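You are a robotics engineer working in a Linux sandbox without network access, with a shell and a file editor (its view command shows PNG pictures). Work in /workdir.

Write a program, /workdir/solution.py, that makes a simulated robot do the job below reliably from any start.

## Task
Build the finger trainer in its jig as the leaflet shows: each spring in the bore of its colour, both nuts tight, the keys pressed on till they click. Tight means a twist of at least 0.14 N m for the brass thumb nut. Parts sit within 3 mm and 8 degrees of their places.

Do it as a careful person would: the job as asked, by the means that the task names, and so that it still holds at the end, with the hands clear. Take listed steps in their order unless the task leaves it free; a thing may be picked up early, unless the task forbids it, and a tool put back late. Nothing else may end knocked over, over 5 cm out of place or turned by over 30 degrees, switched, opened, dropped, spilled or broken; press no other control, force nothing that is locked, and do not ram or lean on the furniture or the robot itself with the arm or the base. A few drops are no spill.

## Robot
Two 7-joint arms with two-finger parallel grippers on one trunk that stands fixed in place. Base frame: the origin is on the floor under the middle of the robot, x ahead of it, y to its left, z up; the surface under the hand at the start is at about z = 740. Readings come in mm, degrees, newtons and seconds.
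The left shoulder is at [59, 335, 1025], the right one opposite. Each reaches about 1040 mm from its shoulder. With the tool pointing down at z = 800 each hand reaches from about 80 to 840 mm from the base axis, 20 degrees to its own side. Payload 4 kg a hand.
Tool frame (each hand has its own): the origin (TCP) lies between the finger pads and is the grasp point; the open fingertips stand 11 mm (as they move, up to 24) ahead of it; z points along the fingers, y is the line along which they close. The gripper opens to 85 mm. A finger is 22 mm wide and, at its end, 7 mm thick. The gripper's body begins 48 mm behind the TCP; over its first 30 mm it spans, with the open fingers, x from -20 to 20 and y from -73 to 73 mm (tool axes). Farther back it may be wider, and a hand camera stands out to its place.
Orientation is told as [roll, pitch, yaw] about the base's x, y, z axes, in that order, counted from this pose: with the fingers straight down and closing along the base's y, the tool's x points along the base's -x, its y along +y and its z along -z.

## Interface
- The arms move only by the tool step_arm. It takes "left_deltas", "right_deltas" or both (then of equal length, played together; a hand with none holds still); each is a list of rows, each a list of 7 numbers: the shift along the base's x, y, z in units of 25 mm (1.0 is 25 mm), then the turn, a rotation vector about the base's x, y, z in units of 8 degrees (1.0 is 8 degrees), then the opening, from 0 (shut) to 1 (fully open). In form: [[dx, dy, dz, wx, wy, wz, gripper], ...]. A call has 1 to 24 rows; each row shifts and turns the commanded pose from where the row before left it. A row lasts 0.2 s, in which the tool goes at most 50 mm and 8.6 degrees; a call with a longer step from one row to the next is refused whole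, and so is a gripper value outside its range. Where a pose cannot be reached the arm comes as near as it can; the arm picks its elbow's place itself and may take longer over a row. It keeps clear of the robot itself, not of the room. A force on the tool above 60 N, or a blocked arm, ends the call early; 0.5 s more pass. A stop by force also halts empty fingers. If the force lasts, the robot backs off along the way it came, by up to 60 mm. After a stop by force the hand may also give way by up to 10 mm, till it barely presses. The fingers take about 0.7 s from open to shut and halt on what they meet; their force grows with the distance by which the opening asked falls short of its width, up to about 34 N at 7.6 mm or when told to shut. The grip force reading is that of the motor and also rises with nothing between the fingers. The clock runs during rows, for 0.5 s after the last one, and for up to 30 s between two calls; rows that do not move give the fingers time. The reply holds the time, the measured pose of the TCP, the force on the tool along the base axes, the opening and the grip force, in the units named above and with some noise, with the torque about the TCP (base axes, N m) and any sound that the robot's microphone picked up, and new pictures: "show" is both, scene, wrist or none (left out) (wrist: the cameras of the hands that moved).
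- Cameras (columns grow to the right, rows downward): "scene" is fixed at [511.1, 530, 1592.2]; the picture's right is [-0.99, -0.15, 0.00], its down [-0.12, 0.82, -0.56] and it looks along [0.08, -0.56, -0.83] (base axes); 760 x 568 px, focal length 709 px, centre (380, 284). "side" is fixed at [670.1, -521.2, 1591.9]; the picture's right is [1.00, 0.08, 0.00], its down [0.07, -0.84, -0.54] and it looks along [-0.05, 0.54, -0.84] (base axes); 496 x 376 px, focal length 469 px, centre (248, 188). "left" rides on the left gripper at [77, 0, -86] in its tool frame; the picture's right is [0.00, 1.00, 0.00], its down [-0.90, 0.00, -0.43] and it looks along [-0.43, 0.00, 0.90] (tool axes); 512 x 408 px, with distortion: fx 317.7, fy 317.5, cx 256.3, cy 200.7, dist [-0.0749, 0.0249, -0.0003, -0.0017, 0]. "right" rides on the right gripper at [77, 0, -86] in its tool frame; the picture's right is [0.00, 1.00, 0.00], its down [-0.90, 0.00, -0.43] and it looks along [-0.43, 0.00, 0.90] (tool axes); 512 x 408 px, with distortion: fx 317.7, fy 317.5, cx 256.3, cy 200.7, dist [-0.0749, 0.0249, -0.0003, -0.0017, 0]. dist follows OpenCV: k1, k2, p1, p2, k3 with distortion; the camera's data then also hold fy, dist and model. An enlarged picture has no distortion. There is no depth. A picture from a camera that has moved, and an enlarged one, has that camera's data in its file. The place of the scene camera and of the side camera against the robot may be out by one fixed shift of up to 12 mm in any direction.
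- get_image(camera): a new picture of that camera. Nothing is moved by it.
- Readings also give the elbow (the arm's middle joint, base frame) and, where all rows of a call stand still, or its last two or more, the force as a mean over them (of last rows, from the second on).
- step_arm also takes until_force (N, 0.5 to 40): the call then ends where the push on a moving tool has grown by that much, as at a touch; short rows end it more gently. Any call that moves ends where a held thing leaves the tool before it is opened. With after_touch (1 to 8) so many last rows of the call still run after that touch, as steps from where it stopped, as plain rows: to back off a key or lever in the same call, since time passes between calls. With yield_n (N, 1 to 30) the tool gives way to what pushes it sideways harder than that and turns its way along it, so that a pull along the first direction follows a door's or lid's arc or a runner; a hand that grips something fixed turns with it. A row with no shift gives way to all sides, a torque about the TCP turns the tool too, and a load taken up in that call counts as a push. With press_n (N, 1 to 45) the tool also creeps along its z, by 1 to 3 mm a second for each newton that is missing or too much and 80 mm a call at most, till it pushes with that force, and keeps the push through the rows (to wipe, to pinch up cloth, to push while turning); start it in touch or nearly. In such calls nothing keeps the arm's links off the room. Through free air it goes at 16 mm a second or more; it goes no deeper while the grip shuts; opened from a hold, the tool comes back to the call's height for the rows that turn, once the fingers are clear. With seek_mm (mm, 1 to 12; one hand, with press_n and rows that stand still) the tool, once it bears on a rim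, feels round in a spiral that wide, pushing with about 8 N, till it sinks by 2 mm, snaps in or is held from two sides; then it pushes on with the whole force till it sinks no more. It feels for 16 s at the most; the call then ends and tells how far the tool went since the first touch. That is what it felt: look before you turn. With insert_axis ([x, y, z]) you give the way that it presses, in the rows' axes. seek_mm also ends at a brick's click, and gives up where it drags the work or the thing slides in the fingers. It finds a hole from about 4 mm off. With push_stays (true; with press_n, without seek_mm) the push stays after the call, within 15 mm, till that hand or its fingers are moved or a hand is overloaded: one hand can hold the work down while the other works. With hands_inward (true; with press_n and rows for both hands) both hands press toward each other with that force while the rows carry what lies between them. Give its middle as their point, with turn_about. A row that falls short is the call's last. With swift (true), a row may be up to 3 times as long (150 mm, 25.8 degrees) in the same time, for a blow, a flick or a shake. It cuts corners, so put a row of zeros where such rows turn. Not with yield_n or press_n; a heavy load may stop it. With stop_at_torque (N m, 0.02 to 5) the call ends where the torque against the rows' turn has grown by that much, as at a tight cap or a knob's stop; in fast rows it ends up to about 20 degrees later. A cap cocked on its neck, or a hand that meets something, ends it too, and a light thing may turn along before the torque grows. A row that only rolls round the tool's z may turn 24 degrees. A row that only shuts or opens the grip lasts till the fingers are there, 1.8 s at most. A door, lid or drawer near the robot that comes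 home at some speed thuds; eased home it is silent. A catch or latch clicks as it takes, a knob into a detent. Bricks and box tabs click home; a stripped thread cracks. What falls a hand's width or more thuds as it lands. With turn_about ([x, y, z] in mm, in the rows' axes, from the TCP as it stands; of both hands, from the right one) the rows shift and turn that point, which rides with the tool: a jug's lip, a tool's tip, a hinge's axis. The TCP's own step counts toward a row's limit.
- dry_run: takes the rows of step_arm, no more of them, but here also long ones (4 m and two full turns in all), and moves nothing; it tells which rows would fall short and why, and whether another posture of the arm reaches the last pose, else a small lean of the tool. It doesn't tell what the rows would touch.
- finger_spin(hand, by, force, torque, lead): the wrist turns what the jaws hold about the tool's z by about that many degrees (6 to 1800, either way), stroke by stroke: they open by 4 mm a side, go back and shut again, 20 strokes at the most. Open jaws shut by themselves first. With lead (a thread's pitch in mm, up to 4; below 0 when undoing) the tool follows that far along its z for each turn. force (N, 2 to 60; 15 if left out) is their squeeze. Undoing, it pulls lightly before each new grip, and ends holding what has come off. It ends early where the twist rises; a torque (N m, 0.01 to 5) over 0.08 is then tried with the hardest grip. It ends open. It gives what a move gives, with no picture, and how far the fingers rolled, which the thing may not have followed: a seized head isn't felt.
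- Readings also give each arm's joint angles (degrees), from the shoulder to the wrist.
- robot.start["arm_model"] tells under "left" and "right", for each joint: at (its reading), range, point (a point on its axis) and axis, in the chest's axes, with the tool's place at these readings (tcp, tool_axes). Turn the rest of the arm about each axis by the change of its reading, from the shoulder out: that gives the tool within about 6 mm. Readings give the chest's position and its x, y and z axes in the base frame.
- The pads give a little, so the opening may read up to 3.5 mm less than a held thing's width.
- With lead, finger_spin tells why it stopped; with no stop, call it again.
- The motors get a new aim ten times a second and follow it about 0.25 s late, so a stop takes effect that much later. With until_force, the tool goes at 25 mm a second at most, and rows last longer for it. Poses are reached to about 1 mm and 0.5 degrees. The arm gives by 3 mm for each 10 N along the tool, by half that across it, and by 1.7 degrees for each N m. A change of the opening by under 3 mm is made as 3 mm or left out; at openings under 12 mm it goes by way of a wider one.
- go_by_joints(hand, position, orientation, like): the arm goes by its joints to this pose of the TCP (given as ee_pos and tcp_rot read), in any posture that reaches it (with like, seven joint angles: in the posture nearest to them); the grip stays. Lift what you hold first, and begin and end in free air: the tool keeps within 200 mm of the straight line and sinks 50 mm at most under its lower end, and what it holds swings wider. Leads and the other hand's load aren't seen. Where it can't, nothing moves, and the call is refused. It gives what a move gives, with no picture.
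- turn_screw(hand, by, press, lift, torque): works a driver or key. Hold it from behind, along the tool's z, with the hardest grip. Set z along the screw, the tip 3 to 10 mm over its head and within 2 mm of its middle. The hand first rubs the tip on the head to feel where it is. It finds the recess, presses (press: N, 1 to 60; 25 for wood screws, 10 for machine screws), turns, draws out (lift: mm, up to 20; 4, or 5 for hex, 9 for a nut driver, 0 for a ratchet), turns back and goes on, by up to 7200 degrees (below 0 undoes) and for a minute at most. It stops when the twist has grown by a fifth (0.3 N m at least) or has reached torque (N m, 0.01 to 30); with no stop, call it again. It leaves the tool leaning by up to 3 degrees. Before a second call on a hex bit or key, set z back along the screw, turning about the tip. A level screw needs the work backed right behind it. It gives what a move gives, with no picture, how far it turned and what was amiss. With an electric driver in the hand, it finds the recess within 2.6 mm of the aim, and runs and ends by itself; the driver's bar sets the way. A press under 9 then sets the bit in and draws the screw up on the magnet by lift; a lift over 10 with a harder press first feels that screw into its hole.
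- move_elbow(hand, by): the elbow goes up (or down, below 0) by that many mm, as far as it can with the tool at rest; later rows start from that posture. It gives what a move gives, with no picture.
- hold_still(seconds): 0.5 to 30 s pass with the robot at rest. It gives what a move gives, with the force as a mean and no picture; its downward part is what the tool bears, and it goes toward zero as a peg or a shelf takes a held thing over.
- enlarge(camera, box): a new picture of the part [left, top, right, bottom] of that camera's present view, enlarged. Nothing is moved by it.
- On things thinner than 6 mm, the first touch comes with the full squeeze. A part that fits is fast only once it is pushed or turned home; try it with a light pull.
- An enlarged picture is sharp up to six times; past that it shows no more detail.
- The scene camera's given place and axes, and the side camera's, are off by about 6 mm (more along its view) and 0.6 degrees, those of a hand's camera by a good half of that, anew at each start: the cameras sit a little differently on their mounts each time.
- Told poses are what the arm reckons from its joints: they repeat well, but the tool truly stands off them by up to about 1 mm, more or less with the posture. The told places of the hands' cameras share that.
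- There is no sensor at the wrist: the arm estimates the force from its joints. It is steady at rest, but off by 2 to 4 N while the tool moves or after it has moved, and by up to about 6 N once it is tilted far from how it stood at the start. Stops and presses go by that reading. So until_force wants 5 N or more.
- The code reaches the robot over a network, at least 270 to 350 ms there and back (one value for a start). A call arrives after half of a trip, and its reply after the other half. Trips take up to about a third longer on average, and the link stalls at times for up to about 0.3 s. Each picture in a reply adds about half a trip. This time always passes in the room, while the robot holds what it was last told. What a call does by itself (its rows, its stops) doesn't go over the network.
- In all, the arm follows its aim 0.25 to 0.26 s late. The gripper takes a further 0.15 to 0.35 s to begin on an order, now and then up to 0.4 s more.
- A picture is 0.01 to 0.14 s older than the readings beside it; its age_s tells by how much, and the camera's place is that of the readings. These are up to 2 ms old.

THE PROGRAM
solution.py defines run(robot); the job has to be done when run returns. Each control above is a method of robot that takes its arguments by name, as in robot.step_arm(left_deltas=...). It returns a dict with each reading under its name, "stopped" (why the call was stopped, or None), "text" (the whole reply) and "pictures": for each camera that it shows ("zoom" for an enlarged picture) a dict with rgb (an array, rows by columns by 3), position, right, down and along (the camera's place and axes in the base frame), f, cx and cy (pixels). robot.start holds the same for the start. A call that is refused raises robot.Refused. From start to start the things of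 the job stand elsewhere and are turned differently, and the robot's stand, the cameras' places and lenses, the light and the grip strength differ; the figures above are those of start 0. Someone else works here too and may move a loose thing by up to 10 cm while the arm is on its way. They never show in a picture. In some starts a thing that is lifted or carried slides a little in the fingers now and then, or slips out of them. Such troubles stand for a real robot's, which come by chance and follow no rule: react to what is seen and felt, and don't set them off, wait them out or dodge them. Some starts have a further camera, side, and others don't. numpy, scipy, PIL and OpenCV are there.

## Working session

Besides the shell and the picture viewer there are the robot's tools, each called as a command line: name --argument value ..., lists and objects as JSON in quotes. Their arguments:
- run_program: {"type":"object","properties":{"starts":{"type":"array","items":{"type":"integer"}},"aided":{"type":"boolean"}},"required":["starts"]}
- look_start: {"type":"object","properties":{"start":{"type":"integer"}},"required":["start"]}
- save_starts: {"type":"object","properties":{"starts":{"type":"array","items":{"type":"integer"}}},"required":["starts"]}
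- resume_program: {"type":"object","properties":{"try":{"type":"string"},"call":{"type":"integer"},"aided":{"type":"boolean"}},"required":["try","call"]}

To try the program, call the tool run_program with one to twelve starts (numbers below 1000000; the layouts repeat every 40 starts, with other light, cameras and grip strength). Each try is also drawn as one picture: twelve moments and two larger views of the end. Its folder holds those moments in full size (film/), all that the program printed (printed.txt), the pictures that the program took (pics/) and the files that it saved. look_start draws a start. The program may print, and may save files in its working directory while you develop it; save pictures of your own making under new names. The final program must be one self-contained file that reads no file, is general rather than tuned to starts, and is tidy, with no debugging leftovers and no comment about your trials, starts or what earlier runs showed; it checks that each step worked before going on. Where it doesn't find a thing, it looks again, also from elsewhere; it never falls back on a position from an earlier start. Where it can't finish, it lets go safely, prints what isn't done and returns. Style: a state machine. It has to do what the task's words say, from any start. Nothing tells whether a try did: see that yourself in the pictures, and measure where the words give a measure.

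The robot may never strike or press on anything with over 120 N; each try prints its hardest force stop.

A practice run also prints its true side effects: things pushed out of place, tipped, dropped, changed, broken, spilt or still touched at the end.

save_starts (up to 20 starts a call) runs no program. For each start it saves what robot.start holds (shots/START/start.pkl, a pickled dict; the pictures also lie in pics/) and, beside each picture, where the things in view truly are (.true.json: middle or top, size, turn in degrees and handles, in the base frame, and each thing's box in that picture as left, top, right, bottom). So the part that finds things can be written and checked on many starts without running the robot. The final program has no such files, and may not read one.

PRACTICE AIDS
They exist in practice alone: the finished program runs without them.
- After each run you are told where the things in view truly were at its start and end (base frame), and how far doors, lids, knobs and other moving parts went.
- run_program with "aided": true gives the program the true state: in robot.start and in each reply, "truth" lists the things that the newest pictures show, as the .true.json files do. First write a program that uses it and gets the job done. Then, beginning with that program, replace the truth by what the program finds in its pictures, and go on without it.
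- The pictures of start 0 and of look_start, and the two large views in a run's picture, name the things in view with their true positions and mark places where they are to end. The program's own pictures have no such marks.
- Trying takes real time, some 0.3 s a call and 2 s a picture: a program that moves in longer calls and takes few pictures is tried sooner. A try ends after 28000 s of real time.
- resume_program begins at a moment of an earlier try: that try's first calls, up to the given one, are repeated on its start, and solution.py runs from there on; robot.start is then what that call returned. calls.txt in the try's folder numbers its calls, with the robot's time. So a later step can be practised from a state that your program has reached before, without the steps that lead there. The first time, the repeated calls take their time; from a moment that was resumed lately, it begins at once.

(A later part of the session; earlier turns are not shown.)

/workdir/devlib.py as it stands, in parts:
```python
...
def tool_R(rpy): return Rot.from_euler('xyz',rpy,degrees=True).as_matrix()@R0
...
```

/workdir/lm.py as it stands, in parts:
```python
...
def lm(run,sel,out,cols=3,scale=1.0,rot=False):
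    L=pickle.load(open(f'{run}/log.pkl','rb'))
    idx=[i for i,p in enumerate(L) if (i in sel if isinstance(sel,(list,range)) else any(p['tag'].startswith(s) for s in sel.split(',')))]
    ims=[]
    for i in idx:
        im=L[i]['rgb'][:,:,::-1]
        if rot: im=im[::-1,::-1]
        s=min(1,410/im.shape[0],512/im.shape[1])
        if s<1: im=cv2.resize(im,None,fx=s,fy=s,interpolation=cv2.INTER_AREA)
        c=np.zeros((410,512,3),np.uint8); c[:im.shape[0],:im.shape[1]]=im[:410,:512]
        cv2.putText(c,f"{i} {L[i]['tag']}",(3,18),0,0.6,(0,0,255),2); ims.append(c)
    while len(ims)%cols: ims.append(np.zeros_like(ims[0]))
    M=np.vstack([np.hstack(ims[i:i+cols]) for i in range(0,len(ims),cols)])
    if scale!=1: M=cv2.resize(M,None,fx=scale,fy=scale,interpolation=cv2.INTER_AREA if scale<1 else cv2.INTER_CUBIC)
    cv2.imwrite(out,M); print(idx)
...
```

```bash
cd /workdir; cut -c1-200 runs/005_start0/printed.txt | head -62
```

```text
2.5 r move [ 450. -380. 1000.] -> [449.4, -379.8, 1000.4] [0.3, -0.2, 0.1] F[0.9, -1.3, -1.2] T[0.37, 0.3, -0.13] w85.1 g0.0  
5.9 l move [600. 200. 950.] -> [599.6, 201.0, 950.3] [0.1, 18.1, 90.0] F[-1.1, -1.8, 1.5] T[0.41, -0.18, 0.12] w85.1 g0.0  
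[-12.8, 40.0, -30.0, 75.0, 1.0, 65.7, 79.1] [320.1, 395.1, 1349.0]
8.8 l move [700. -11. 880.] -> [699.9, -12.2, 880.3] [-0.2, 17.9, 90.1] F[0.1, -0.9, -0.2] T[0.25, -0.02, -0.02] w85.1 g0.0  
[15.0, 64.5, -23.9, 34.6, 5.5, 75.1, 64.4] [427.0, 237.0, 1208.0]
shift [0. 0. 0.] 9.8 [699.9, -12.2, 880.4] [-0.2, 17.9, 90.1] [0.0, -1.0, -0.4]
shift [0. 0. 0.] 10.9 [699.9, -12.2, 880.3] [-0.2, 17.9, 90.1] [-0.1, -0.9, -0.3]
[ 76.89  -0.72 -86.77] [-430.1    -0.38  902.81] [  -0.48 1000.01    0.14]
shift [0.3 0.  0. ] 12.3 [701.2, -12.1, 880.2] [-0.1, 17.9, 90.1] [-0.6, -1.4, 1.1]
shift [0.3 0.  0. ] 13.3 [701.3, -12.1, 880.5] [-0.2, 17.9, 90.1] [-0.7, -1.4, 1.1]
shift [0.3 0.  0. ] 14.3 [701.2, -12.1, 880.5] [-0.2, 17.9, 90.1] [-0.6, -1.4, 1.0]
shift [0.3 0.  0. ] 15.4 [701.9, -11.6, 880.7] [-0.2, 17.9, 90.1] [-0.6, -1.3, 0.3]
shift [0.3 0.  0. ] 16.4 [701.8, -11.8, 880.5] [-0.2, 17.9, 90.1] [-0.8, -1.4, 0.6]
shift [-0.3  0.   0. ] 17.4 [701.8, -11.8, 880.5] [-0.2, 17.9, 90.1] [-0.8, -1.3, 0.6]
shift [-0.3  0.   0. ] 18.5 [700.8, -12.1, 880.5] [-0.2, 17.9, 90.1] [-0.5, -0.3, 0.8]
shift [-0.3  0.   0. ] 19.5 [700.8, -12.1, 880.3] [-0.2, 17.9, 90.1] [-0.5, -0.3, 0.8]
shift [-0.3  0.   0. ] 20.5 [700.8, -12.1, 880.3] [-0.2, 17.9, 90.1] [-0.5, -0.3, 0.8]
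shift [-0.3  0.   0. ] 21.5 [700.8, -12.1, 880.3] [-0.2, 17.9, 90.1] [-0.5, -0.3, 0.8]
shift [0.  0.3 0. ] 22.6 [700.8, -12.1, 880.3] [-0.2, 17.9, 90.1] [-0.5, -0.4, 0.8]
shift [0.  0.3 0. ] 23.6 [700.9, -11.0, 880.3] [-0.2, 17.9, 90.1] [-0.6, -1.1, 0.8]
shift [0.  0.3 0. ] 24.7 [700.9, -11.1, 880.3] [-0.2, 17.9, 90.1] [-0.7, -1.1, 0.9]
shift [0.  0.3 0. ] 25.7 [700.9, -11.1, 880.3] [-0.2, 17.9, 90.1] [-0.6, -1.0, 0.8]
shift [0.  0.3 0. ] 26.8 [700.9, -11.1, 880.3] [-0.2, 17.9, 90.1] [-0.6, -1.0, 0.9]
shift [ 0.  -0.3  0. ] 27.8 [700.9, -11.1, 880.3] [-0.2, 17.9, 90.1] [-0.6, -1.0, 0.9]
shift [ 0.  -0.3  0. ] 28.8 [700.9, -11.1, 880.3] [-0.2, 17.9, 90.1] [-0.6, -1.0, 0.9]
shift [ 0.  -0.3  0. ] 29.8 [700.9, -11.1, 880.3] [-0.2, 17.9, 90.1] [-0.7, -1.0, 0.9]
shift [ 0.  -0.3  0. ] 30.8 [699.9, -12.4, 880.1] [-0.1, 17.9, 90.1] [-1.0, -1.2, 0.4]
shift [ 0.  -0.3  0. ] 31.9 [700.0, -12.4, 880.4] [-0.2, 17.9, 90.1] [-1.1, -1.1, 0.4]
shift [  0.   0. -10.] 33.5 [700.2, -12.5, 870.3] [-0.1, 17.9, 90.1] [-1.0, -1.4, 3.0]
shift [0. 0. 0.] 34.5 [700.2, -12.5, 870.6] [-0.2, 17.9, 90.1] [-0.9, -1.4, 3.0]
shift [  0.   0. -10.] 36.2 [700.7, -12.2, 860.7] [-0.2, 17.9, 90.1] [-0.3, -2.5, 2.8]
shift [0. 0. 0.] 37.2 [700.6, -12.2, 860.8] [-0.2, 17.9, 90.1] [-0.4, -2.4, 2.7]
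shift [ 0.  0. 10.] 38.4 [700.4, -12.2, 871.0] [-0.2, 17.9, 90.1] [-1.2, -1.9, -0.7]
shift [0.3 0.  0. ] 39.4 [700.4, -12.1, 870.5] [-0.2, 17.9, 90.1] [-1.2, -2.0, -0.7]
shift [  0.   0. -10.] 41.1 [700.4, -12.4, 860.5] [-0.2, 17.9, 90.1] [-0.8, -2.9, 2.2]
shift [ 0.  0. 10.] 42.3 [701.0, -12.2, 871.1] [-0.2, 17.9, 90.1] [-0.2, -1.4, 0.3]
shift [0.3 0.  0. ] 43.3 [700.7, -11.9, 870.4] [-0.2, 17.9, 90.1] [-0.5, -1.5, 0.9]
shift [  0.   0. -10.] 44.9 [700.7, -12.2, 860.8] [-0.2, 17.9, 90.1] [-1.7, -1.5, 2.3]
shift [ 0.  0. -2.] 46.1 [701.0, -12.6, 858.5] [-0.2, 17.9, 90.1] [-1.4, -1.1, 2.5]
shift [ 0.  0. -2.] 47.4 [701.0, -12.3, 855.8] [-0.2, 17.9, 90.1] [-1.2, -0.9, 3.2]
shift [ 0.  0. -2.] 48.6 [700.8, -12.6, 854.5] [-0.1, 17.9, 90.1] [-1.5, -1.3, 2.0]
shift [ 0.  0. -2.] 49.8 [701.0, -12.5, 852.6] [-0.1, 17.9, 90.1] [-0.9, -1.5, 2.6]
shift [ 0.  0. -2.] 51.0 [701.0, -11.4, 850.3] [-0.1, 17.9, 90.1] [-0.4, -1.6, 2.2]
shift [ 0.  0. -2.] 52.3 [701.3, -11.8, 847.9] [-0.1, 17.9, 90.1] [1.0, -1.6, 3.0]
shift [ 0.  0. 30.] 53.3 [701.0, -12.4, 878.0] [-0.1, 17.9, 90.2] [-0.8, -0.7, 0.2]
shift [  0.   0. -30.] 56.2 [700.7, -12.2, 848.3] [-0.1, 17.9, 90.1] [0.5, -2.6, 3.0]
shift [0. 0. 0.] 57.2 [700.7, -12.2, 848.5] [-0.2, 17.9, 90.1] [0.5, -2.6, 2.5]
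[ 76.99  -0.82 -86.42] [-430.29   -0.38  902.75] [  -0.67 1000.01    0.07]
move [600. 200. 950.] 61.1 [601.0, 199.4, 950.1] [0.2, 0.1, 179.8] [0.4, -1.2, 1.0]
[14.6, 37.6, 2.4, 70.6, -1.7, 71.7, -11.9] [310.0, 269.8, 1358.0]
move [600. 200. 950.] 64.5 [600.0, 199.8, 950.2] [-0.1, -18.1, -89.9] [-0.7, -2.1, -0.1]
[12.4, 36.8, 15.9, 76.2, -29.3, 70.9, -79.2] [308.9, 281.0, 1361.1]
move [700. -33. 880.] 67.2 [698.9, -33.1, 878.6] [-0.2, -17.9, -90.1] [-1.0, -1.2, 0.2]
[26.2, 64.9, 15.4, 31.0, -31.2, 80.0, -105.9] [405.0, 167.1, 1202.0]
shift [0. 0. 0.] 68.2 [698.9, -32.8, 879.2] [-0.1, -18.1, -90.1] [-1.2, -1.7, -0.8]
[ 76.78   0.47 -86.64] [-430.11    0.08  902.8 ] [  -0.57 1000.     -0.4 ]
every row is in reach dict_keys(['stopped', 'text', 'every row is in reach', 'pictures'])
move [ 560. -100.  900.] 72.8 [559.9, -100.5, 899.9] [-0.2, -49.7, 19.9] [-1.4, -0.7, 0.2]
time: 72.8
left_ee_pos: [698.9, -32.8, 879.0]
left_tcp_rot: [-0.1, -18.1, -90.1]
left_contact_force: [-1.5, -1.8, -0.2]
```

```bash
cd /workdir; python3 - <<'EOF'
import pickle,numpy as np
from devlib import *
L=pickle.load(open('runs/004_start0/log.pkl','rb'))+pickle.load(open('runs/005_start0/log.pkl','rb'))[:4]
for h in ('left','right'):
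    A=[];b=[];seen=set()
    for p in L[::-1]:
        if p['cam']!=h: continue
        st=p['state']
        if st['time'] in seen: continue
        seen.add(st['time'])
        R=tool_R(st[h+'_tcp_rot']); A.append(np.hstack([R,np.eye(3)])); b.append(p['position']-st[h+'_ee_pos'])
    x=np.linalg.lstsq(np.vstack(A),np.concatenate(b),rcond=None)[0]; print(h,x,np.std(np.vstack(A)@x-np.concatenate(b)))
    if h=='left': print((np.vstack(A)@x-np.concatenate(b)).reshape(-1,3).T)
O=[];AL=[]
for i in range(40):
    d=pickle.load(open(f'shots/{i}/start.pkl','rb'))
    for h in ('left','right'):
        R=tool_R(d[h+'_tcp_rot']); p=d['pictures'][h]
        O.append(R.T@(p['position']-d[h+'_ee_pos'])); AL.append(np.r_[R.T@p['along'],R.T@p['right']])
print(np.mean(O,0),np.std(O,0),1000*np.mean(AL,0),1000*np.std(AL,0))
EOF
```

```text
left [ 76.82  -0.05 -85.88   0.65   0.19   0.86] 0.1778394251856857
[[ 0.13 -0.12 -0.02  0.03 -0.02  0.08  0.02 -0.09  0.11 -0.01 -0.01  0.11 -0.06  0.14 -0.02 -0.07 -0.07 -0.07 -0.07]
 [-0.01  0.18 -0.02 -0.19 -0.04  0.31  0.05  0.45 -0.1   0.06 -0.12  0.35 -0.19 -0.03 -0.16 -0.16 -0.16 -0.16 -0.06]
 [ 0.12  0.29 -0.01  0.03  0.15  0.21  0.26 -0.56 -0.25 -0.32  0.23 -0.24 -0.24  0.13 -0.26  0.14  0.14  0.14  0.04]]
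right [ 76.98   0.42 -85.66   0.07  -0.78   1.17] 0.16871431014672705
[ 76.76   0.01 -86.69] [0.57 0.52 0.5 ] [-430.29   -0.02  902.69   -0.12 1000.     -0.04] [0.8  0.91 0.38 0.99 0.   0.94]
```

```bash
cd /workdir; mkdir -p src; cat > src/a_geometry.py <<'EOF'
import cv2
import numpy as np
from scipy.ndimage import gaussian_filter1d
from scipy.spatial.transform import Rotation

# ----------------------------------------------------------------------------
# Geometry.  Lengths are in mm, angles in degrees, poses are 4 x 4 matrices.
# ----------------------------------------------------------------------------

X, Y, Z = np.eye(3)
FINGERS_DOWN = np.diag([-1.0, 1.0, -1.0])


def turn(axis, degrees):
    return Rotation.from_rotvec(unit(axis) * degrees, degrees=True).as_matrix()


def turn_vector(matrix):
    return Rotation.from_matrix(matrix).as_rotvec(degrees=True)


def unit(vector):
    vector = np.asarray(vector, float)
    return vector / (np.linalg.norm(vector, axis=-1, keepdims=True) + 1e-12)


def norm(vector):
    return float(np.linalg.norm(vector))


def pose(place=(0, 0, 0), axes=None):
    matrix = np.eye(4)
    matrix[:3, 3] = place
    if axes is not None:
        matrix[:3, :3] = axes
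    return matrix


def small_pose(six):
    return pose(six[:3], Rotation.from_rotvec(six[3:], degrees=True).as_matrix())


def inverse(matrix):
    return np.linalg.inv(matrix)


def apply(matrix, points):
    return np.asarray(points, float) @ matrix[:3, :3].T + matrix[:3, 3]


def place_of(matrix):
    return matrix[:3, 3].copy()


def shifted(matrix, shift):
    return pose(shift) @ matrix


def heading(vector):
    return float(np.degrees(np.arctan2(vector[1], vector[0])))


def wrap(degrees):
    return (degrees + 180.0) % 360.0 - 180.0


def angle_between(a, b):
    return float(np.degrees(np.arccos(np.clip(unit(a) @ unit(b), -1, 1))))


def attitude(yaw, pitch=0.0, roll=0.0):
    """Tool axes.  A pitch above 0 leans the wrist to the camera's side."""
    return turn(Z, yaw) @ turn(Y, -pitch) @ turn(X, roll) @ FINGERS_DOWN


def attitude_angles(axes):
    yaw, pitch, roll = Rotation.from_matrix(axes @ FINGERS_DOWN).as_euler("ZYX", degrees=True)
    return np.array([yaw, -pitch, roll])
EOF
cat > src/b_vision.py <<'EOF'


# ----------------------------------------------------------------------------
# Pictures, and the fitting of outlines to them
# ----------------------------------------------------------------------------

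CAMERA_TILT = 25.49
CAMERA_MOUNT = pose([76.76, 0.0, -86.69], turn(Y, -CAMERA_TILT) @ turn(Z, 90))
CAMERA_SIZE = np.array([512.0, 408.0])
PAD_HALF_WIDTH, PAD_LENGTH, PAD_THICKNESS, PAD_RUBBER = 11.0, 37.35, 6.66, 1.64


def fingertip_reach(opening):
    """How far the fingertips stand ahead of the TCP; they swing on links."""
    return float(np.sqrt(57.49 ** 2 - (opening / 2 - 5.5) ** 2) - 33.3)


class View:
    """A picture of a hand's camera, with the camera's and the tool's pose."""

    def __init__(self, picture, mount, opening):
        self.rgb = picture["rgb"]
        self.focal = np.array([picture["f"], picture.get("fy", picture["f"])], float)
        self.centre = np.array([picture["cx"], picture["cy"]], float) - 0.5
        self.distortion = np.array(picture.get("dist", np.zeros(5)), float)
        axes = np.stack([picture["right"], picture["down"], picture["along"]], 1)
        told = pose(picture["position"], Rotation.from_matrix(axes).as_matrix())
        self.tool = told @ inverse(CAMERA_MOUNT)
        self.camera = self.tool @ mount
        self.opening = opening
        self.smooth = cv2.GaussianBlur(self.rgb.astype(np.float32), (0, 0), 1.0)
        self.tone = 16.0 * np.sqrt(self.smooth + 4.0)

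    @property
    def eye(self):
        return place_of(self.camera)

    def project(self, points):
        seen = apply(inverse(self.camera), points)
        depth = np.maximum(seen[..., 2], 1.0)
        x, y = np.clip(seen[..., 0] / depth, -2, 2), np.clip(seen[..., 1] / depth, -2, 2)
        k1, k2, p1, p2, _ = self.distortion
        r2 = x * x + y * y
        gain = 1 + k1 * r2 + k2 * r2 * r2
        bent = np.stack([x * gain + 2 * p1 * x * y + p2 * (r2 + 2 * x * x),
                         y * gain + p1 * (r2 + 2 * y * y) + 2 * p2 * x * y], -1)
        return self.centre + self.focal * bent

    def scale_at(self, point):
        """Pixels for each mm at that point."""
        return self.focal[0] / max(apply(inverse(self.camera), point)[2], 1.0)

    def shows(self, points, margin=4):
        """Which points lie in the picture and not behind the hand's own fingers."""
        pixels = self.project(points)
        size = np.array(self.rgb.shape[1::-1])
        inside = ((pixels > margin) & (pixels < size - margin)).all(-1)
        return inside & ~self.behind_fingers(points)

    def behind_fingers(self, points):
        if self.opening is None:
            return np.zeros(np.shape(points)[:-1], bool)
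        to_tool = inverse(self.tool)
        eye = apply(to_tool, self.eye)
        rays = apply(to_tool, points) - eye
        rays = np.where(np.abs(rays) < 1e-6, 1e-6, rays)
        half, tip = self.opening / 2, fingertip_reach(self.opening)
        hidden = np.zeros(rays.shape[:-1], bool)
        for low, high in (([-11.5, half + 0.6, tip - 38], [11.5, half + 8, tip + 0.3]),
                          ([-8, half + 7, tip - 38], [8, half + 19, tip - 8]),
                          ([-15, half + 1, tip - 70], [15, half + 30, tip - 38])):
            for side in (1, -1):
                a = (np.array(low) * [1, side, 1] - eye) / rays
                b = (np.array(high) * [1, side, 1] - eye) / rays
                enter, leave = np.minimum(a, b).max(-1), np.maximum(a, b).min(-1)
                hidden |= (enter < leave) & (enter < 1) & (leave > 0)
        return hidden

    def sample(self, image, pixels):
        """Values of an image of this view at pixels of any shape (..., 2)."""
        flat = pixels.reshape(-1, 2).astype(np.float32)
        rows = -(-len(flat) // 1024)
        padded = np.zeros((rows * 1024, 2), np.float32)
        padded[:len(flat)] = flat
        values = cv2.remap(image, padded.reshape(rows, 1024, 2), None, cv2.INTER_LINEAR,
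                           borderMode=cv2.BORDER_REPLICATE)
        return values.reshape(rows * 1024, -1)[:len(flat)].reshape(pixels.shape[:-1] + image.shape[2:])

    def colours(self, points):
        return self.sample(self.smooth, self.project(points))


def line(start, end, count):
    """Points of an edge, each with the edge's direction: an array (count, 2, 3)."""
    start, end = np.array(start, float), np.array(end, float)
    along = (np.arange(count)[:, None] + 0.5) / count
    return np.stack([start + (end - start) * along, np.tile(unit(end - start), (count, 1))], 1)


def arc(centre, radius, count, middle=0.0, half_span=180.0):
    angles = np.radians(middle + half_span * (2 * (np.arange(count) + 0.5) / count - 1))
    cos, sin, flat = np.cos(angles), np.sin(angles), np.zeros(count)
    return np.stack([np.array(centre, float) + radius * np.stack([cos, sin, flat], 1),
                     np.stack([-sin, cos, flat], 1)], 1)


def edges_in_view(view, outline, where):
    """The outline's points in the part's own axes that this view can show."""
    edges = np.concatenate(outline(apply(inverse(where), view.eye)))
    return edges[view.shows(apply(where, edges[:, 0]))]


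def pixel_normals(view, edges, where):
    pixels = view.project(apply(where, edges[:, 0]))
    along = unit(view.project(apply(where, edges[:, 0] + 0.1 * edges[:, 1])) - pixels)
    return pixels, np.stack([along[:, 1], -along[:, 0]], 1)


def nearest_edges(view, pixels, normals, reach):
    """For each pixel, the strongest edge within reach along its normal."""
    reach = max(3, int(reach))
    steps = np.arange(-reach - 3, reach + 4)
    along = np.stack([-normals[:, 1], normals[:, 0]], 1)
    grid = (pixels[:, None, None] + normals[:, None, None] * steps[None, :, None, None]
            + along[:, None, None] * np.arange(-2, 3)[None, None, :, None])
    profile = view.sample(view.tone, grid).mean(2)
    slope = np.linalg.norm(gaussian_filter1d(profile, 1.0, axis=1, order=1), axis=2)
    merit = np.sqrt(slope) * np.exp(-0.5 * (steps / reach) ** 2)
    merit[:, 1:-1] *= (slope[:, 1:-1] >= slope[:, 2:]) & (slope[:, 1:-1] >= slope[:, :-2])
    merit[:, :3] = merit[:, -3:] = 0
    rows, best = np.arange(len(pixels)), merit.argmax(1).clip(1, len(steps) - 2)
    before, peak, after = (slope[rows, best + k] for k in (-1, 0, 1))
    offset = steps[best] + np.clip(0.5 * (before - after) / (before - 2 * peak + after - 1e-9), -1, 1)
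    return pixels + normals * offset[:, None], (merit[rows, best] > 0) & (peak > 1.2)


def best_match(view, outline, guess, candidates):
    """Of the candidate poses, the one whose outline lies best on the picture's edges."""
    edges = edges_in_view(view, outline, guess)
    if len(edges) < 8:
        return guess
    blur = max(1.0, 0.35 * view.scale_at(place_of(guess)))
    tone = cv2.GaussianBlur(view.tone, (0, 0), blur)
    slopes = [cv2.Sobel(tone, cv2.CV_32F, *order) * blur / 8 for order in ((1, 0), (0, 1))]
    _, normals = pixel_normals(view, edges, guess)
    points = np.einsum("cij,nj->cni", candidates[:, :3, :3], edges[:, 0]) + candidates[:, None, :3, 3]
    pixels = view.project(points)
    gx, gy = (view.sample(slope, pixels) for slope in slopes)
    across = np.linalg.norm(gx * normals[:, :1] + gy * normals[:, 1:], axis=-1)
    along = np.linalg.norm(gx * normals[:, 1:] - gy * normals[:, :1], axis=-1)
    merit = np.maximum(across - along, 0) / (across + 6.0)
    return candidates[merit.mean(1).argmax()]


def pose_grid(guess, pivot, *ranges):
    """Poses round a guess; each range is (which of the six freedoms, reach, step)."""
    axes = [np.arange(-round(reach / step), round(reach / step) + 1) * step for _, reach, step in ranges]
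    mesh = np.stack(np.meshgrid(*axes, indexing="ij"), -1).reshape(-1, len(ranges))
    six = np.zeros((len(mesh), 6))
    six[:, [freedom for freedom, _, _ in ranges]] = mesh
    moves = np.tile(np.eye(4), (len(mesh), 1, 1))
    moves[:, :3, 3] = six[:, :3]
    moves[:, :3, :3] = Rotation.from_rotvec(six[:, 3:], degrees=True).as_matrix()
    return pivot @ moves @ inverse(pivot) @ guess


def fit_outline(sightings, guess, spread, pivot=None, reaches=(1.2, 0.8, 0.5, 0.4)):
    """Refines a pose so that outlines lie on the edges of their pictures.

    sightings are pairs of a view and an outline.  spread tells how far the pose
    may be off, as three shifts and three turns in the pivot's axes.  Returns
    the pose and the share of the outline that found its edge.
    """
    pivot = guess if pivot is None else pivot
    stiffness = 1 / np.maximum(np.asarray(spread, float), 1e-3) ** 2
    six = np.zeros(6)

    def moved(by):
        return pivot @ small_pose(by) @ inverse(pivot) @ guess

    for reach in reaches:
        pairs, total = [], 0
        for view, outline in sightings:
            edges = edges_in_view(view, outline, moved(six))
            if len(edges) == 0:
                continue
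            scale = view.scale_at(apply(moved(six), edges[:, 0].mean(0)))
            pixels, normals = pixel_normals(view, edges, moved(six))
            found, good = nearest_edges(view, pixels, normals, reach * scale)
            pairs.append((view, edges[good, 0], found[good], normals[good] / scale))
            total += len(edges)
        if sum(len(points) for _, points, _, _ in pairs) < 8:
            return guess, 0.0

        def misses(by):
            where = moved(by)
            return np.concatenate([((view.project(apply(where, points)) - found) * normals).sum(1)
                                   for view, points, found, normals in pairs])

        for width in (reach / 2, reach / 3, reach / 3):
            miss = misses(six)
            slope = np.stack([(misses(six + 1e-3 * step) - miss) / 1e-3 for step in np.eye(6)], 1)
            weight = 1 / (1 + (miss / width) ** 2) ** 2 / 0.2 ** 2
            six = six - np.linalg.solve(slope.T @ (slope * weight[:, None]) + np.diag(stiffness),
                                        slope.T @ (weight * miss) + stiffness * six)
    return moved(six), float((np.abs(misses(six)) < 0.25).sum() / total)
EOF
cat > src/c_arm.py <<'EOF'


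# ----------------------------------------------------------------------------
# An arm with its gripper and its camera
# ----------------------------------------------------------------------------

FULL_OPENING = 85.0
WRIST_TO_TCP = 309.5
EASY_REACH = 718.0


def finger_outline(opening):
    """The edges of both pads as their camera sees them, in the tool's axes."""
    half, tip, x = opening / 2, fingertip_reach(opening), PAD_HALF_WIDTH
    root, corner = tip - PAD_LENGTH, tip - 3.5
    edges = []
    for side in (1, -1):
        face, rubber, back = (side * (half + depth) for depth in (0.05, PAD_RUBBER, PAD_THICKNESS))
        edges += [line((x, back, tip - 5), (x, back, root + 2), 14),
                  line((x, rubber, tip - 5), (x, rubber, root + 2), 10),
                  line((-x, face, tip - 6), (-x, face, root + 2), 14),
                  line((-5, face, tip), (5, face, tip), 6),
                  line((x, rubber, corner), (x, back - side, corner), 7),
                  line((x, rubber + side, root), (x, back - side, root), 5)]
    return lambda eye: edges


class Arm:
    def __init__(self, rig, name):
        self.rig, self.name = rig, name
        self.side = 1 if name == "left" else -1
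        self.mount = CAMERA_MOUNT
        self.lens = rig.robot.start["pictures"][name]
        self.asked_opening = min(FULL_OPENING, self.read("grip_width"))
        self.offset = place_of(View(self.lens, self.mount, None).tool) - self.read("ee_pos")
        model = rig.robot.start["arm_model"][name]
        self.shoulder = np.array(model["point"][1]) + rig.robot.start["chest position"]
        self.yaw = 0.0
        self.yaw = self.angles()[0]

    # Readings

    def read(self, what):
        value = self.rig.readings[f"{self.name}_{what}"]
        return np.array(value, float) if isinstance(value, (list, tuple)) else value

    @property
    def tool(self):
        axes = Rotation.from_euler("xyz", self.read("tcp_rot"), degrees=True).as_matrix()
        return pose(self.read("ee_pos") + self.offset, axes @ FINGERS_DOWN)

    @property
    def opening(self):
        return self.read("grip_width")

    def angles(self):
        """Yaw, pitch and roll; the yaw is counted on past half a turn."""
        angles = attitude_angles(self.tool[:3, :3])
        angles[0] = self.yaw + wrap(angles[0] - self.yaw)
        return angles

    def stretch(self, tool):
        """Distance from the shoulder to the wrist at that pose of the tool."""
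        return norm(apply(tool, [0, 0, -WRIST_TO_TCP]) - self.shoulder)

    def usable_yaw(self, yaw):
        """The same heading within the turn that this wrist has."""
        middle = 135.0 * self.side
        return middle + wrap(yaw - middle)

    # Motion

    def play(self, steps, **options):
        """Plays steps (shift, turn vector); tells why it was stopped, or None."""
        rows = [[*map(float, np.r_[shift / 25.0, rotation / 8.0]), self.asked_opening / FULL_OPENING]
                for shift, rotation in steps]
        for first in range(0, len(rows), 24):
            stopped = self.rig.call("step_arm", **{f"{self.name}_deltas": rows[first:first + 24]}, **options)
            self.yaw = self.angles()[0]
            if stopped:
                return stopped
        return None

    def steps_to(self, poses, speed):
        steps, here, start = [], self.tool, self.angles()
        for goal in poses:
            end = attitude_angles(goal[:3, :3])
            end[0] = self.usable_yaw(end[0])
            count = int(np.ceil(max(norm(place_of(goal) - place_of(here)) / (speed * 0.2),
                                    np.abs(end - start).sum() / 8.0, 1)))
            origin = place_of(here)
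            for share in np.arange(1, count + 1) / count:
                then = pose(origin + share * (place_of(goal) - origin), attitude(*(start + share * (end - start))))
                steps.append((place_of(then) - place_of(here), turn_vector(then[:3, :3] @ here[:3, :3].T)))
                here = then
            start = end
        return steps

    def go(self, *poses, speed=150.0, rest=0, **options):
        """Goes in straight lines through the poses, at a speed in mm a second."""
        return self.play(self.steps_to(poses, speed) + [(np.zeros(3), np.zeros(3))] * rest, **options)

    def shift(self, by, speed=60.0, rest=0, **options):
        count = int(np.ceil(max(norm(by) / (speed * 0.2), 1)))
        steps = [(np.array(by, float) / count, np.zeros(3))] * count
        return self.play(steps + [(np.zeros(3), np.zeros(3))] * rest, **options)

    def grip(self, opening):
        self.asked_opening = float(np.clip(opening, 0, FULL_OPENING))
        return self.shift(np.zeros(3))

    # Camera

    def view(self, picture):
        return View(picture, self.mount, self.opening)

    def look(self):
        return self.view(self.rig.robot.get_image(camera=self.name)["pictures"][self.name])

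    def look_at(self, points, margin=0.0):
        """An enlarged picture that holds the points, with a margin in mm."""
        seen = apply(inverse(self.tool @ self.mount), np.reshape(points, (-1, 3)))
        depth = np.maximum(seen[:, 2:], 20.0)
        pixels = self.lens["f"] * seen[:, :2] / depth + [self.lens["cx"], self.lens["cy"]]
        rim = self.lens["f"] * margin / depth
        low, high = (pixels - rim).min(0), (pixels + rim).max(0)
        half = np.clip(((high - low) / CAMERA_SIZE).max(), 1 / 6, 0.98) * CAMERA_SIZE / 2
        middle = np.clip((low + high) / 2, half, CAMERA_SIZE - half)
        box = [int(round(edge)) for edge in np.r_[middle - half, middle + half]]
        return self.view(self.rig.robot.enlarge(camera=self.name, box=box)["pictures"]["zoom"])


class Rig:
    """The robot with its newest readings."""

    def __init__(self, robot):
        self.robot = robot
        self.readings = robot.start
        self.left, self.right = Arm(self, "left"), Arm(self, "right")

    def call(self, control, **arguments):
        self.readings = getattr(self.robot, control)(**arguments)
        return self.readings["stopped"]
EOF
cat > src/z_dev.py <<'EOF'


# ---- development harness
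import pickle, time
np.set_printoptions(precision=2, suppress=True, linewidth=200)
KNOWN=('time','_ee_pos','_tcp_rot','_contact_force','_ft_torque','_grip_width','_grip_force','_joint angles','_elbow','chest','allow a turn','mean force')
class Spy:
    def __init__(s,robot,verbose=True):
        s.r=robot; s.start=robot.start; s.Refused=robot.Refused; s.log=[]; s.last=robot.start; s.tag=''; s.n=0; s.verbose=verbose; s.truth=robot.start.get('truth'); s.extra={}
    def __getattr__(s,name):
        f=getattr(s.r,name)
        def call(**kw):
            r=f(**kw); s.n+=1
            if r.get('truth'): s.truth=r['truth']
            if 'time' in r:
                s.last=r
                h=kw.get('hand') or ('left' if 'left_deltas' in kw else 'right')
                extra=[l for l in r['text'].split('\n') if not any(k in l.split(':')[0] for k in KNOWN)]
                o={k:v for k,v in kw.items() if 'deltas' not in k and k!='hand'}
                rows=kw.get(h+'_deltas'); d=''
                if rows: d=f"{len(rows)}x {(np.sum(rows,0)[:3]*25).round(1)}"
                if s.verbose: print(f"  #{s.n} {r['time']:.1f} {h[0]} {name if name!='step_arm' else ''} {d} {o or ''} -> {r[h+'_ee_pos']} {r[h+'_tcp_rot']} F{r[h+'_contact_force']} w{r[h+'_grip_width']} g{r[h+'_grip_force']}",r['stopped'] or '',' | '.join(extra))
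            for c,p in (r.get('pictures') or {}).items():
                p=dict(p); p['cam']=kw.get('camera',c); p['tag']=s.tag; p['call']=s.n; p['truth']=r.get('truth')
                p['state']={k:v for k,v in s.last.items() if k not in('pictures','text','arm_model','truth')}
                s.log.append(p)
            return r
        return call
    def save(s):
        for p in s.log: p['rgb']=cv2.imencode('.png',p['rgb'])[1]
        pickle.dump(s.log,open('log.pkl','wb')); pickle.dump(s.extra,open('extra.pkl','wb'))
EOF
cat > exp.py <<'EOF'
def run(robot):
    spy=Spy(robot,False)
    try: go(spy)
    finally: spy.save()
def go(spy):
    rig=Rig(spy); spy.extra['truth']=spy.start['truth']
    for arm in (rig.left,rig.right):
        arm.go(pose([480,330*arm.side,950],attitude(0)))
    for arm in (rig.left,rig.right):
        s=arm.side
        spy.tag='fing'
        arm.grip(85)
        for k in (1,-1): arm.look_at(apply(arm.tool,[[11,k*49,-27],[-11,k*42,11],[11,k*49,11],[-11,k*42,-20]]),9)
        arm.grip(22)
        arm.look_at(apply(arm.tool,[[11,18,-14],[11,-18,24],[11,-18,-14],[-11,11,-10]]),9)
        arm.grip(85)
        spy.tag='survey'
        arm.go(pose([660,200*s,1000],attitude(0,-8)),rest=1); arm.look()
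        arm.go(pose([640,290*s,990],attitude(90*s,-25)),rest=1); arm.look()
        spy.tag='jig'
        for p,a in (([700,20*s,865],(90*s,-20)),([620,30*s,870],(0,25)),([680,20*s,880],(45*s,-5))):
            arm.go(pose(p,attitude(*a)),rest=2)
            arm.look_at([[678,90,764],[722,90,764],[678,-90,764],[722,-90,764]],8)
        arm.go(pose([480,330*s,950],attitude(0)))
    print(spy.last['time'])
EOF
cat > build.sh <<'EOF'
#!/bin/bash
cat src/[a-y]_*.py src/z_dev.py ${1:-exp.py} > solution.py
cat src/[a-y]_*.py src/z_dev.py > core.py
python3 -c "import ast;ast.parse(open('solution.py').read())"
EOF
chmod +x build.sh; ./build.sh; sed -i "s|im=L\[i\]\['rgb'\]\[:,:,::-1\]|im=L[i]['rgb']; im=(im if im.ndim==3 else cv2.imdecode(im,1))[:,:,::-1]|" lm.py; python3 -c "
from core import *
print(CAMERA_MOUNT, attitude_angles(attitude(100,20,5)))"
```

```text
[[  0.    -0.9   -0.43  76.76]
 [  1.     0.     0.     0.  ]
 [  0.    -0.43   0.9  -86.69]
 [  0.     0.     0.     1.  ]] [100.  20.   5.]
```

run_program --starts '[1]' --aided true

```text
start 1: the program ran to its end; ended at 62 s after 36 calls; force stops 0; side effects: none; picture: runs/006_start1/film.png
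truly, at the start (base frame, mm): black trainer frame middle [816.0, 66.0, 775.0], turned -94.0 degrees; silver guide plate middle [861.0, -123.0, 755.0], turned -95.0 degrees; yellow spring middle [703.0, 231.0, 776.0], turned -51.0 degrees; white plunger middle [599.0, 276.0, 765.0], turned -51.0 degrees; red spring middle [641.0, 310.0, 776.0], turned -51.0 degrees; white plunger middle [630.0, 237.0, 765.0], turned -51.0 degrees; green spring middle [735.0, 192.0, 776.0], turned -51.0 degrees; white plunger middle [661.0, 198.0, 765.0], turned -51.0 degrees; blue spring middle [672.0, 270.0, 776.0], turned -51.0 degrees; white plunger middle [692.0, 159.0, 765.0], turned -51.0 degrees; teal finger key middle [670.0, -182.0, 747.0], turned -75.0 degrees; teal finger key middle [581.0, -123.0, 747.0], turned -69.0 degrees; teal finger key middle [646.0, -57.0, 747.0], turned -101.0 degrees; teal finger key middle [797.0, -212.0, 747.0], turned -75.0 degrees; brass thumb nut middle [535.0, -237.0, 752.0], turned -67.0 degrees; brass thumb nut middle [771.0, -340.0, 752.0], turned -112.0 degrees
truly, at the end (base frame, mm): black trainer frame middle [816.0, 66.0, 775.0], turned -94.0 degrees; silver guide plate middle [861.0, -123.0, 755.0], turned -95.0 degrees; yellow spring middle [703.0, 231.0, 776.0], turned -51.0 degrees; white plunger middle [599.0, 276.0, 765.0], turned -51.0 degrees; red spring middle [641.0, 310.0, 776.0], turned -51.0 degrees; white plunger middle [630.0, 237.0, 765.0], turned -51.0 degrees; green spring middle [735.0, 192.0, 776.0], turned -51.0 degrees; white plunger middle [661.0, 198.0, 765.0], turned -51.0 degrees; blue spring middle [672.0, 270.0, 776.0], turned -51.0 degrees; white plunger middle [692.0, 159.0, 765.0], turned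 -51.0 degrees; teal finger key middle [670.0, -182.0, 747.0], turned -75.0 degrees; teal finger key middle [581.0, -123.0, 747.0], turned -69.0 degrees; teal finger key middle [646.0, -57.0, 747.0], turned -101.0 degrees; teal finger key middle [797.0, -212.0, 747.0], turned -75.0 degrees; brass thumb nut middle [535.0, -237.0, 752.0], turned -67.0 degrees; brass thumb nut middle [771.0, -340.0, 752.0], turned -112.0 degrees
61.8
```

```bash
cd /workdir; python3 lm.py 006 "range(0,16)" -c 4 -s 0.8
```

```text
[0, 1, 2, 3, 4, 5, 6, 7, 8, 9, 10, 11, 12, 13, 14, 15]
```

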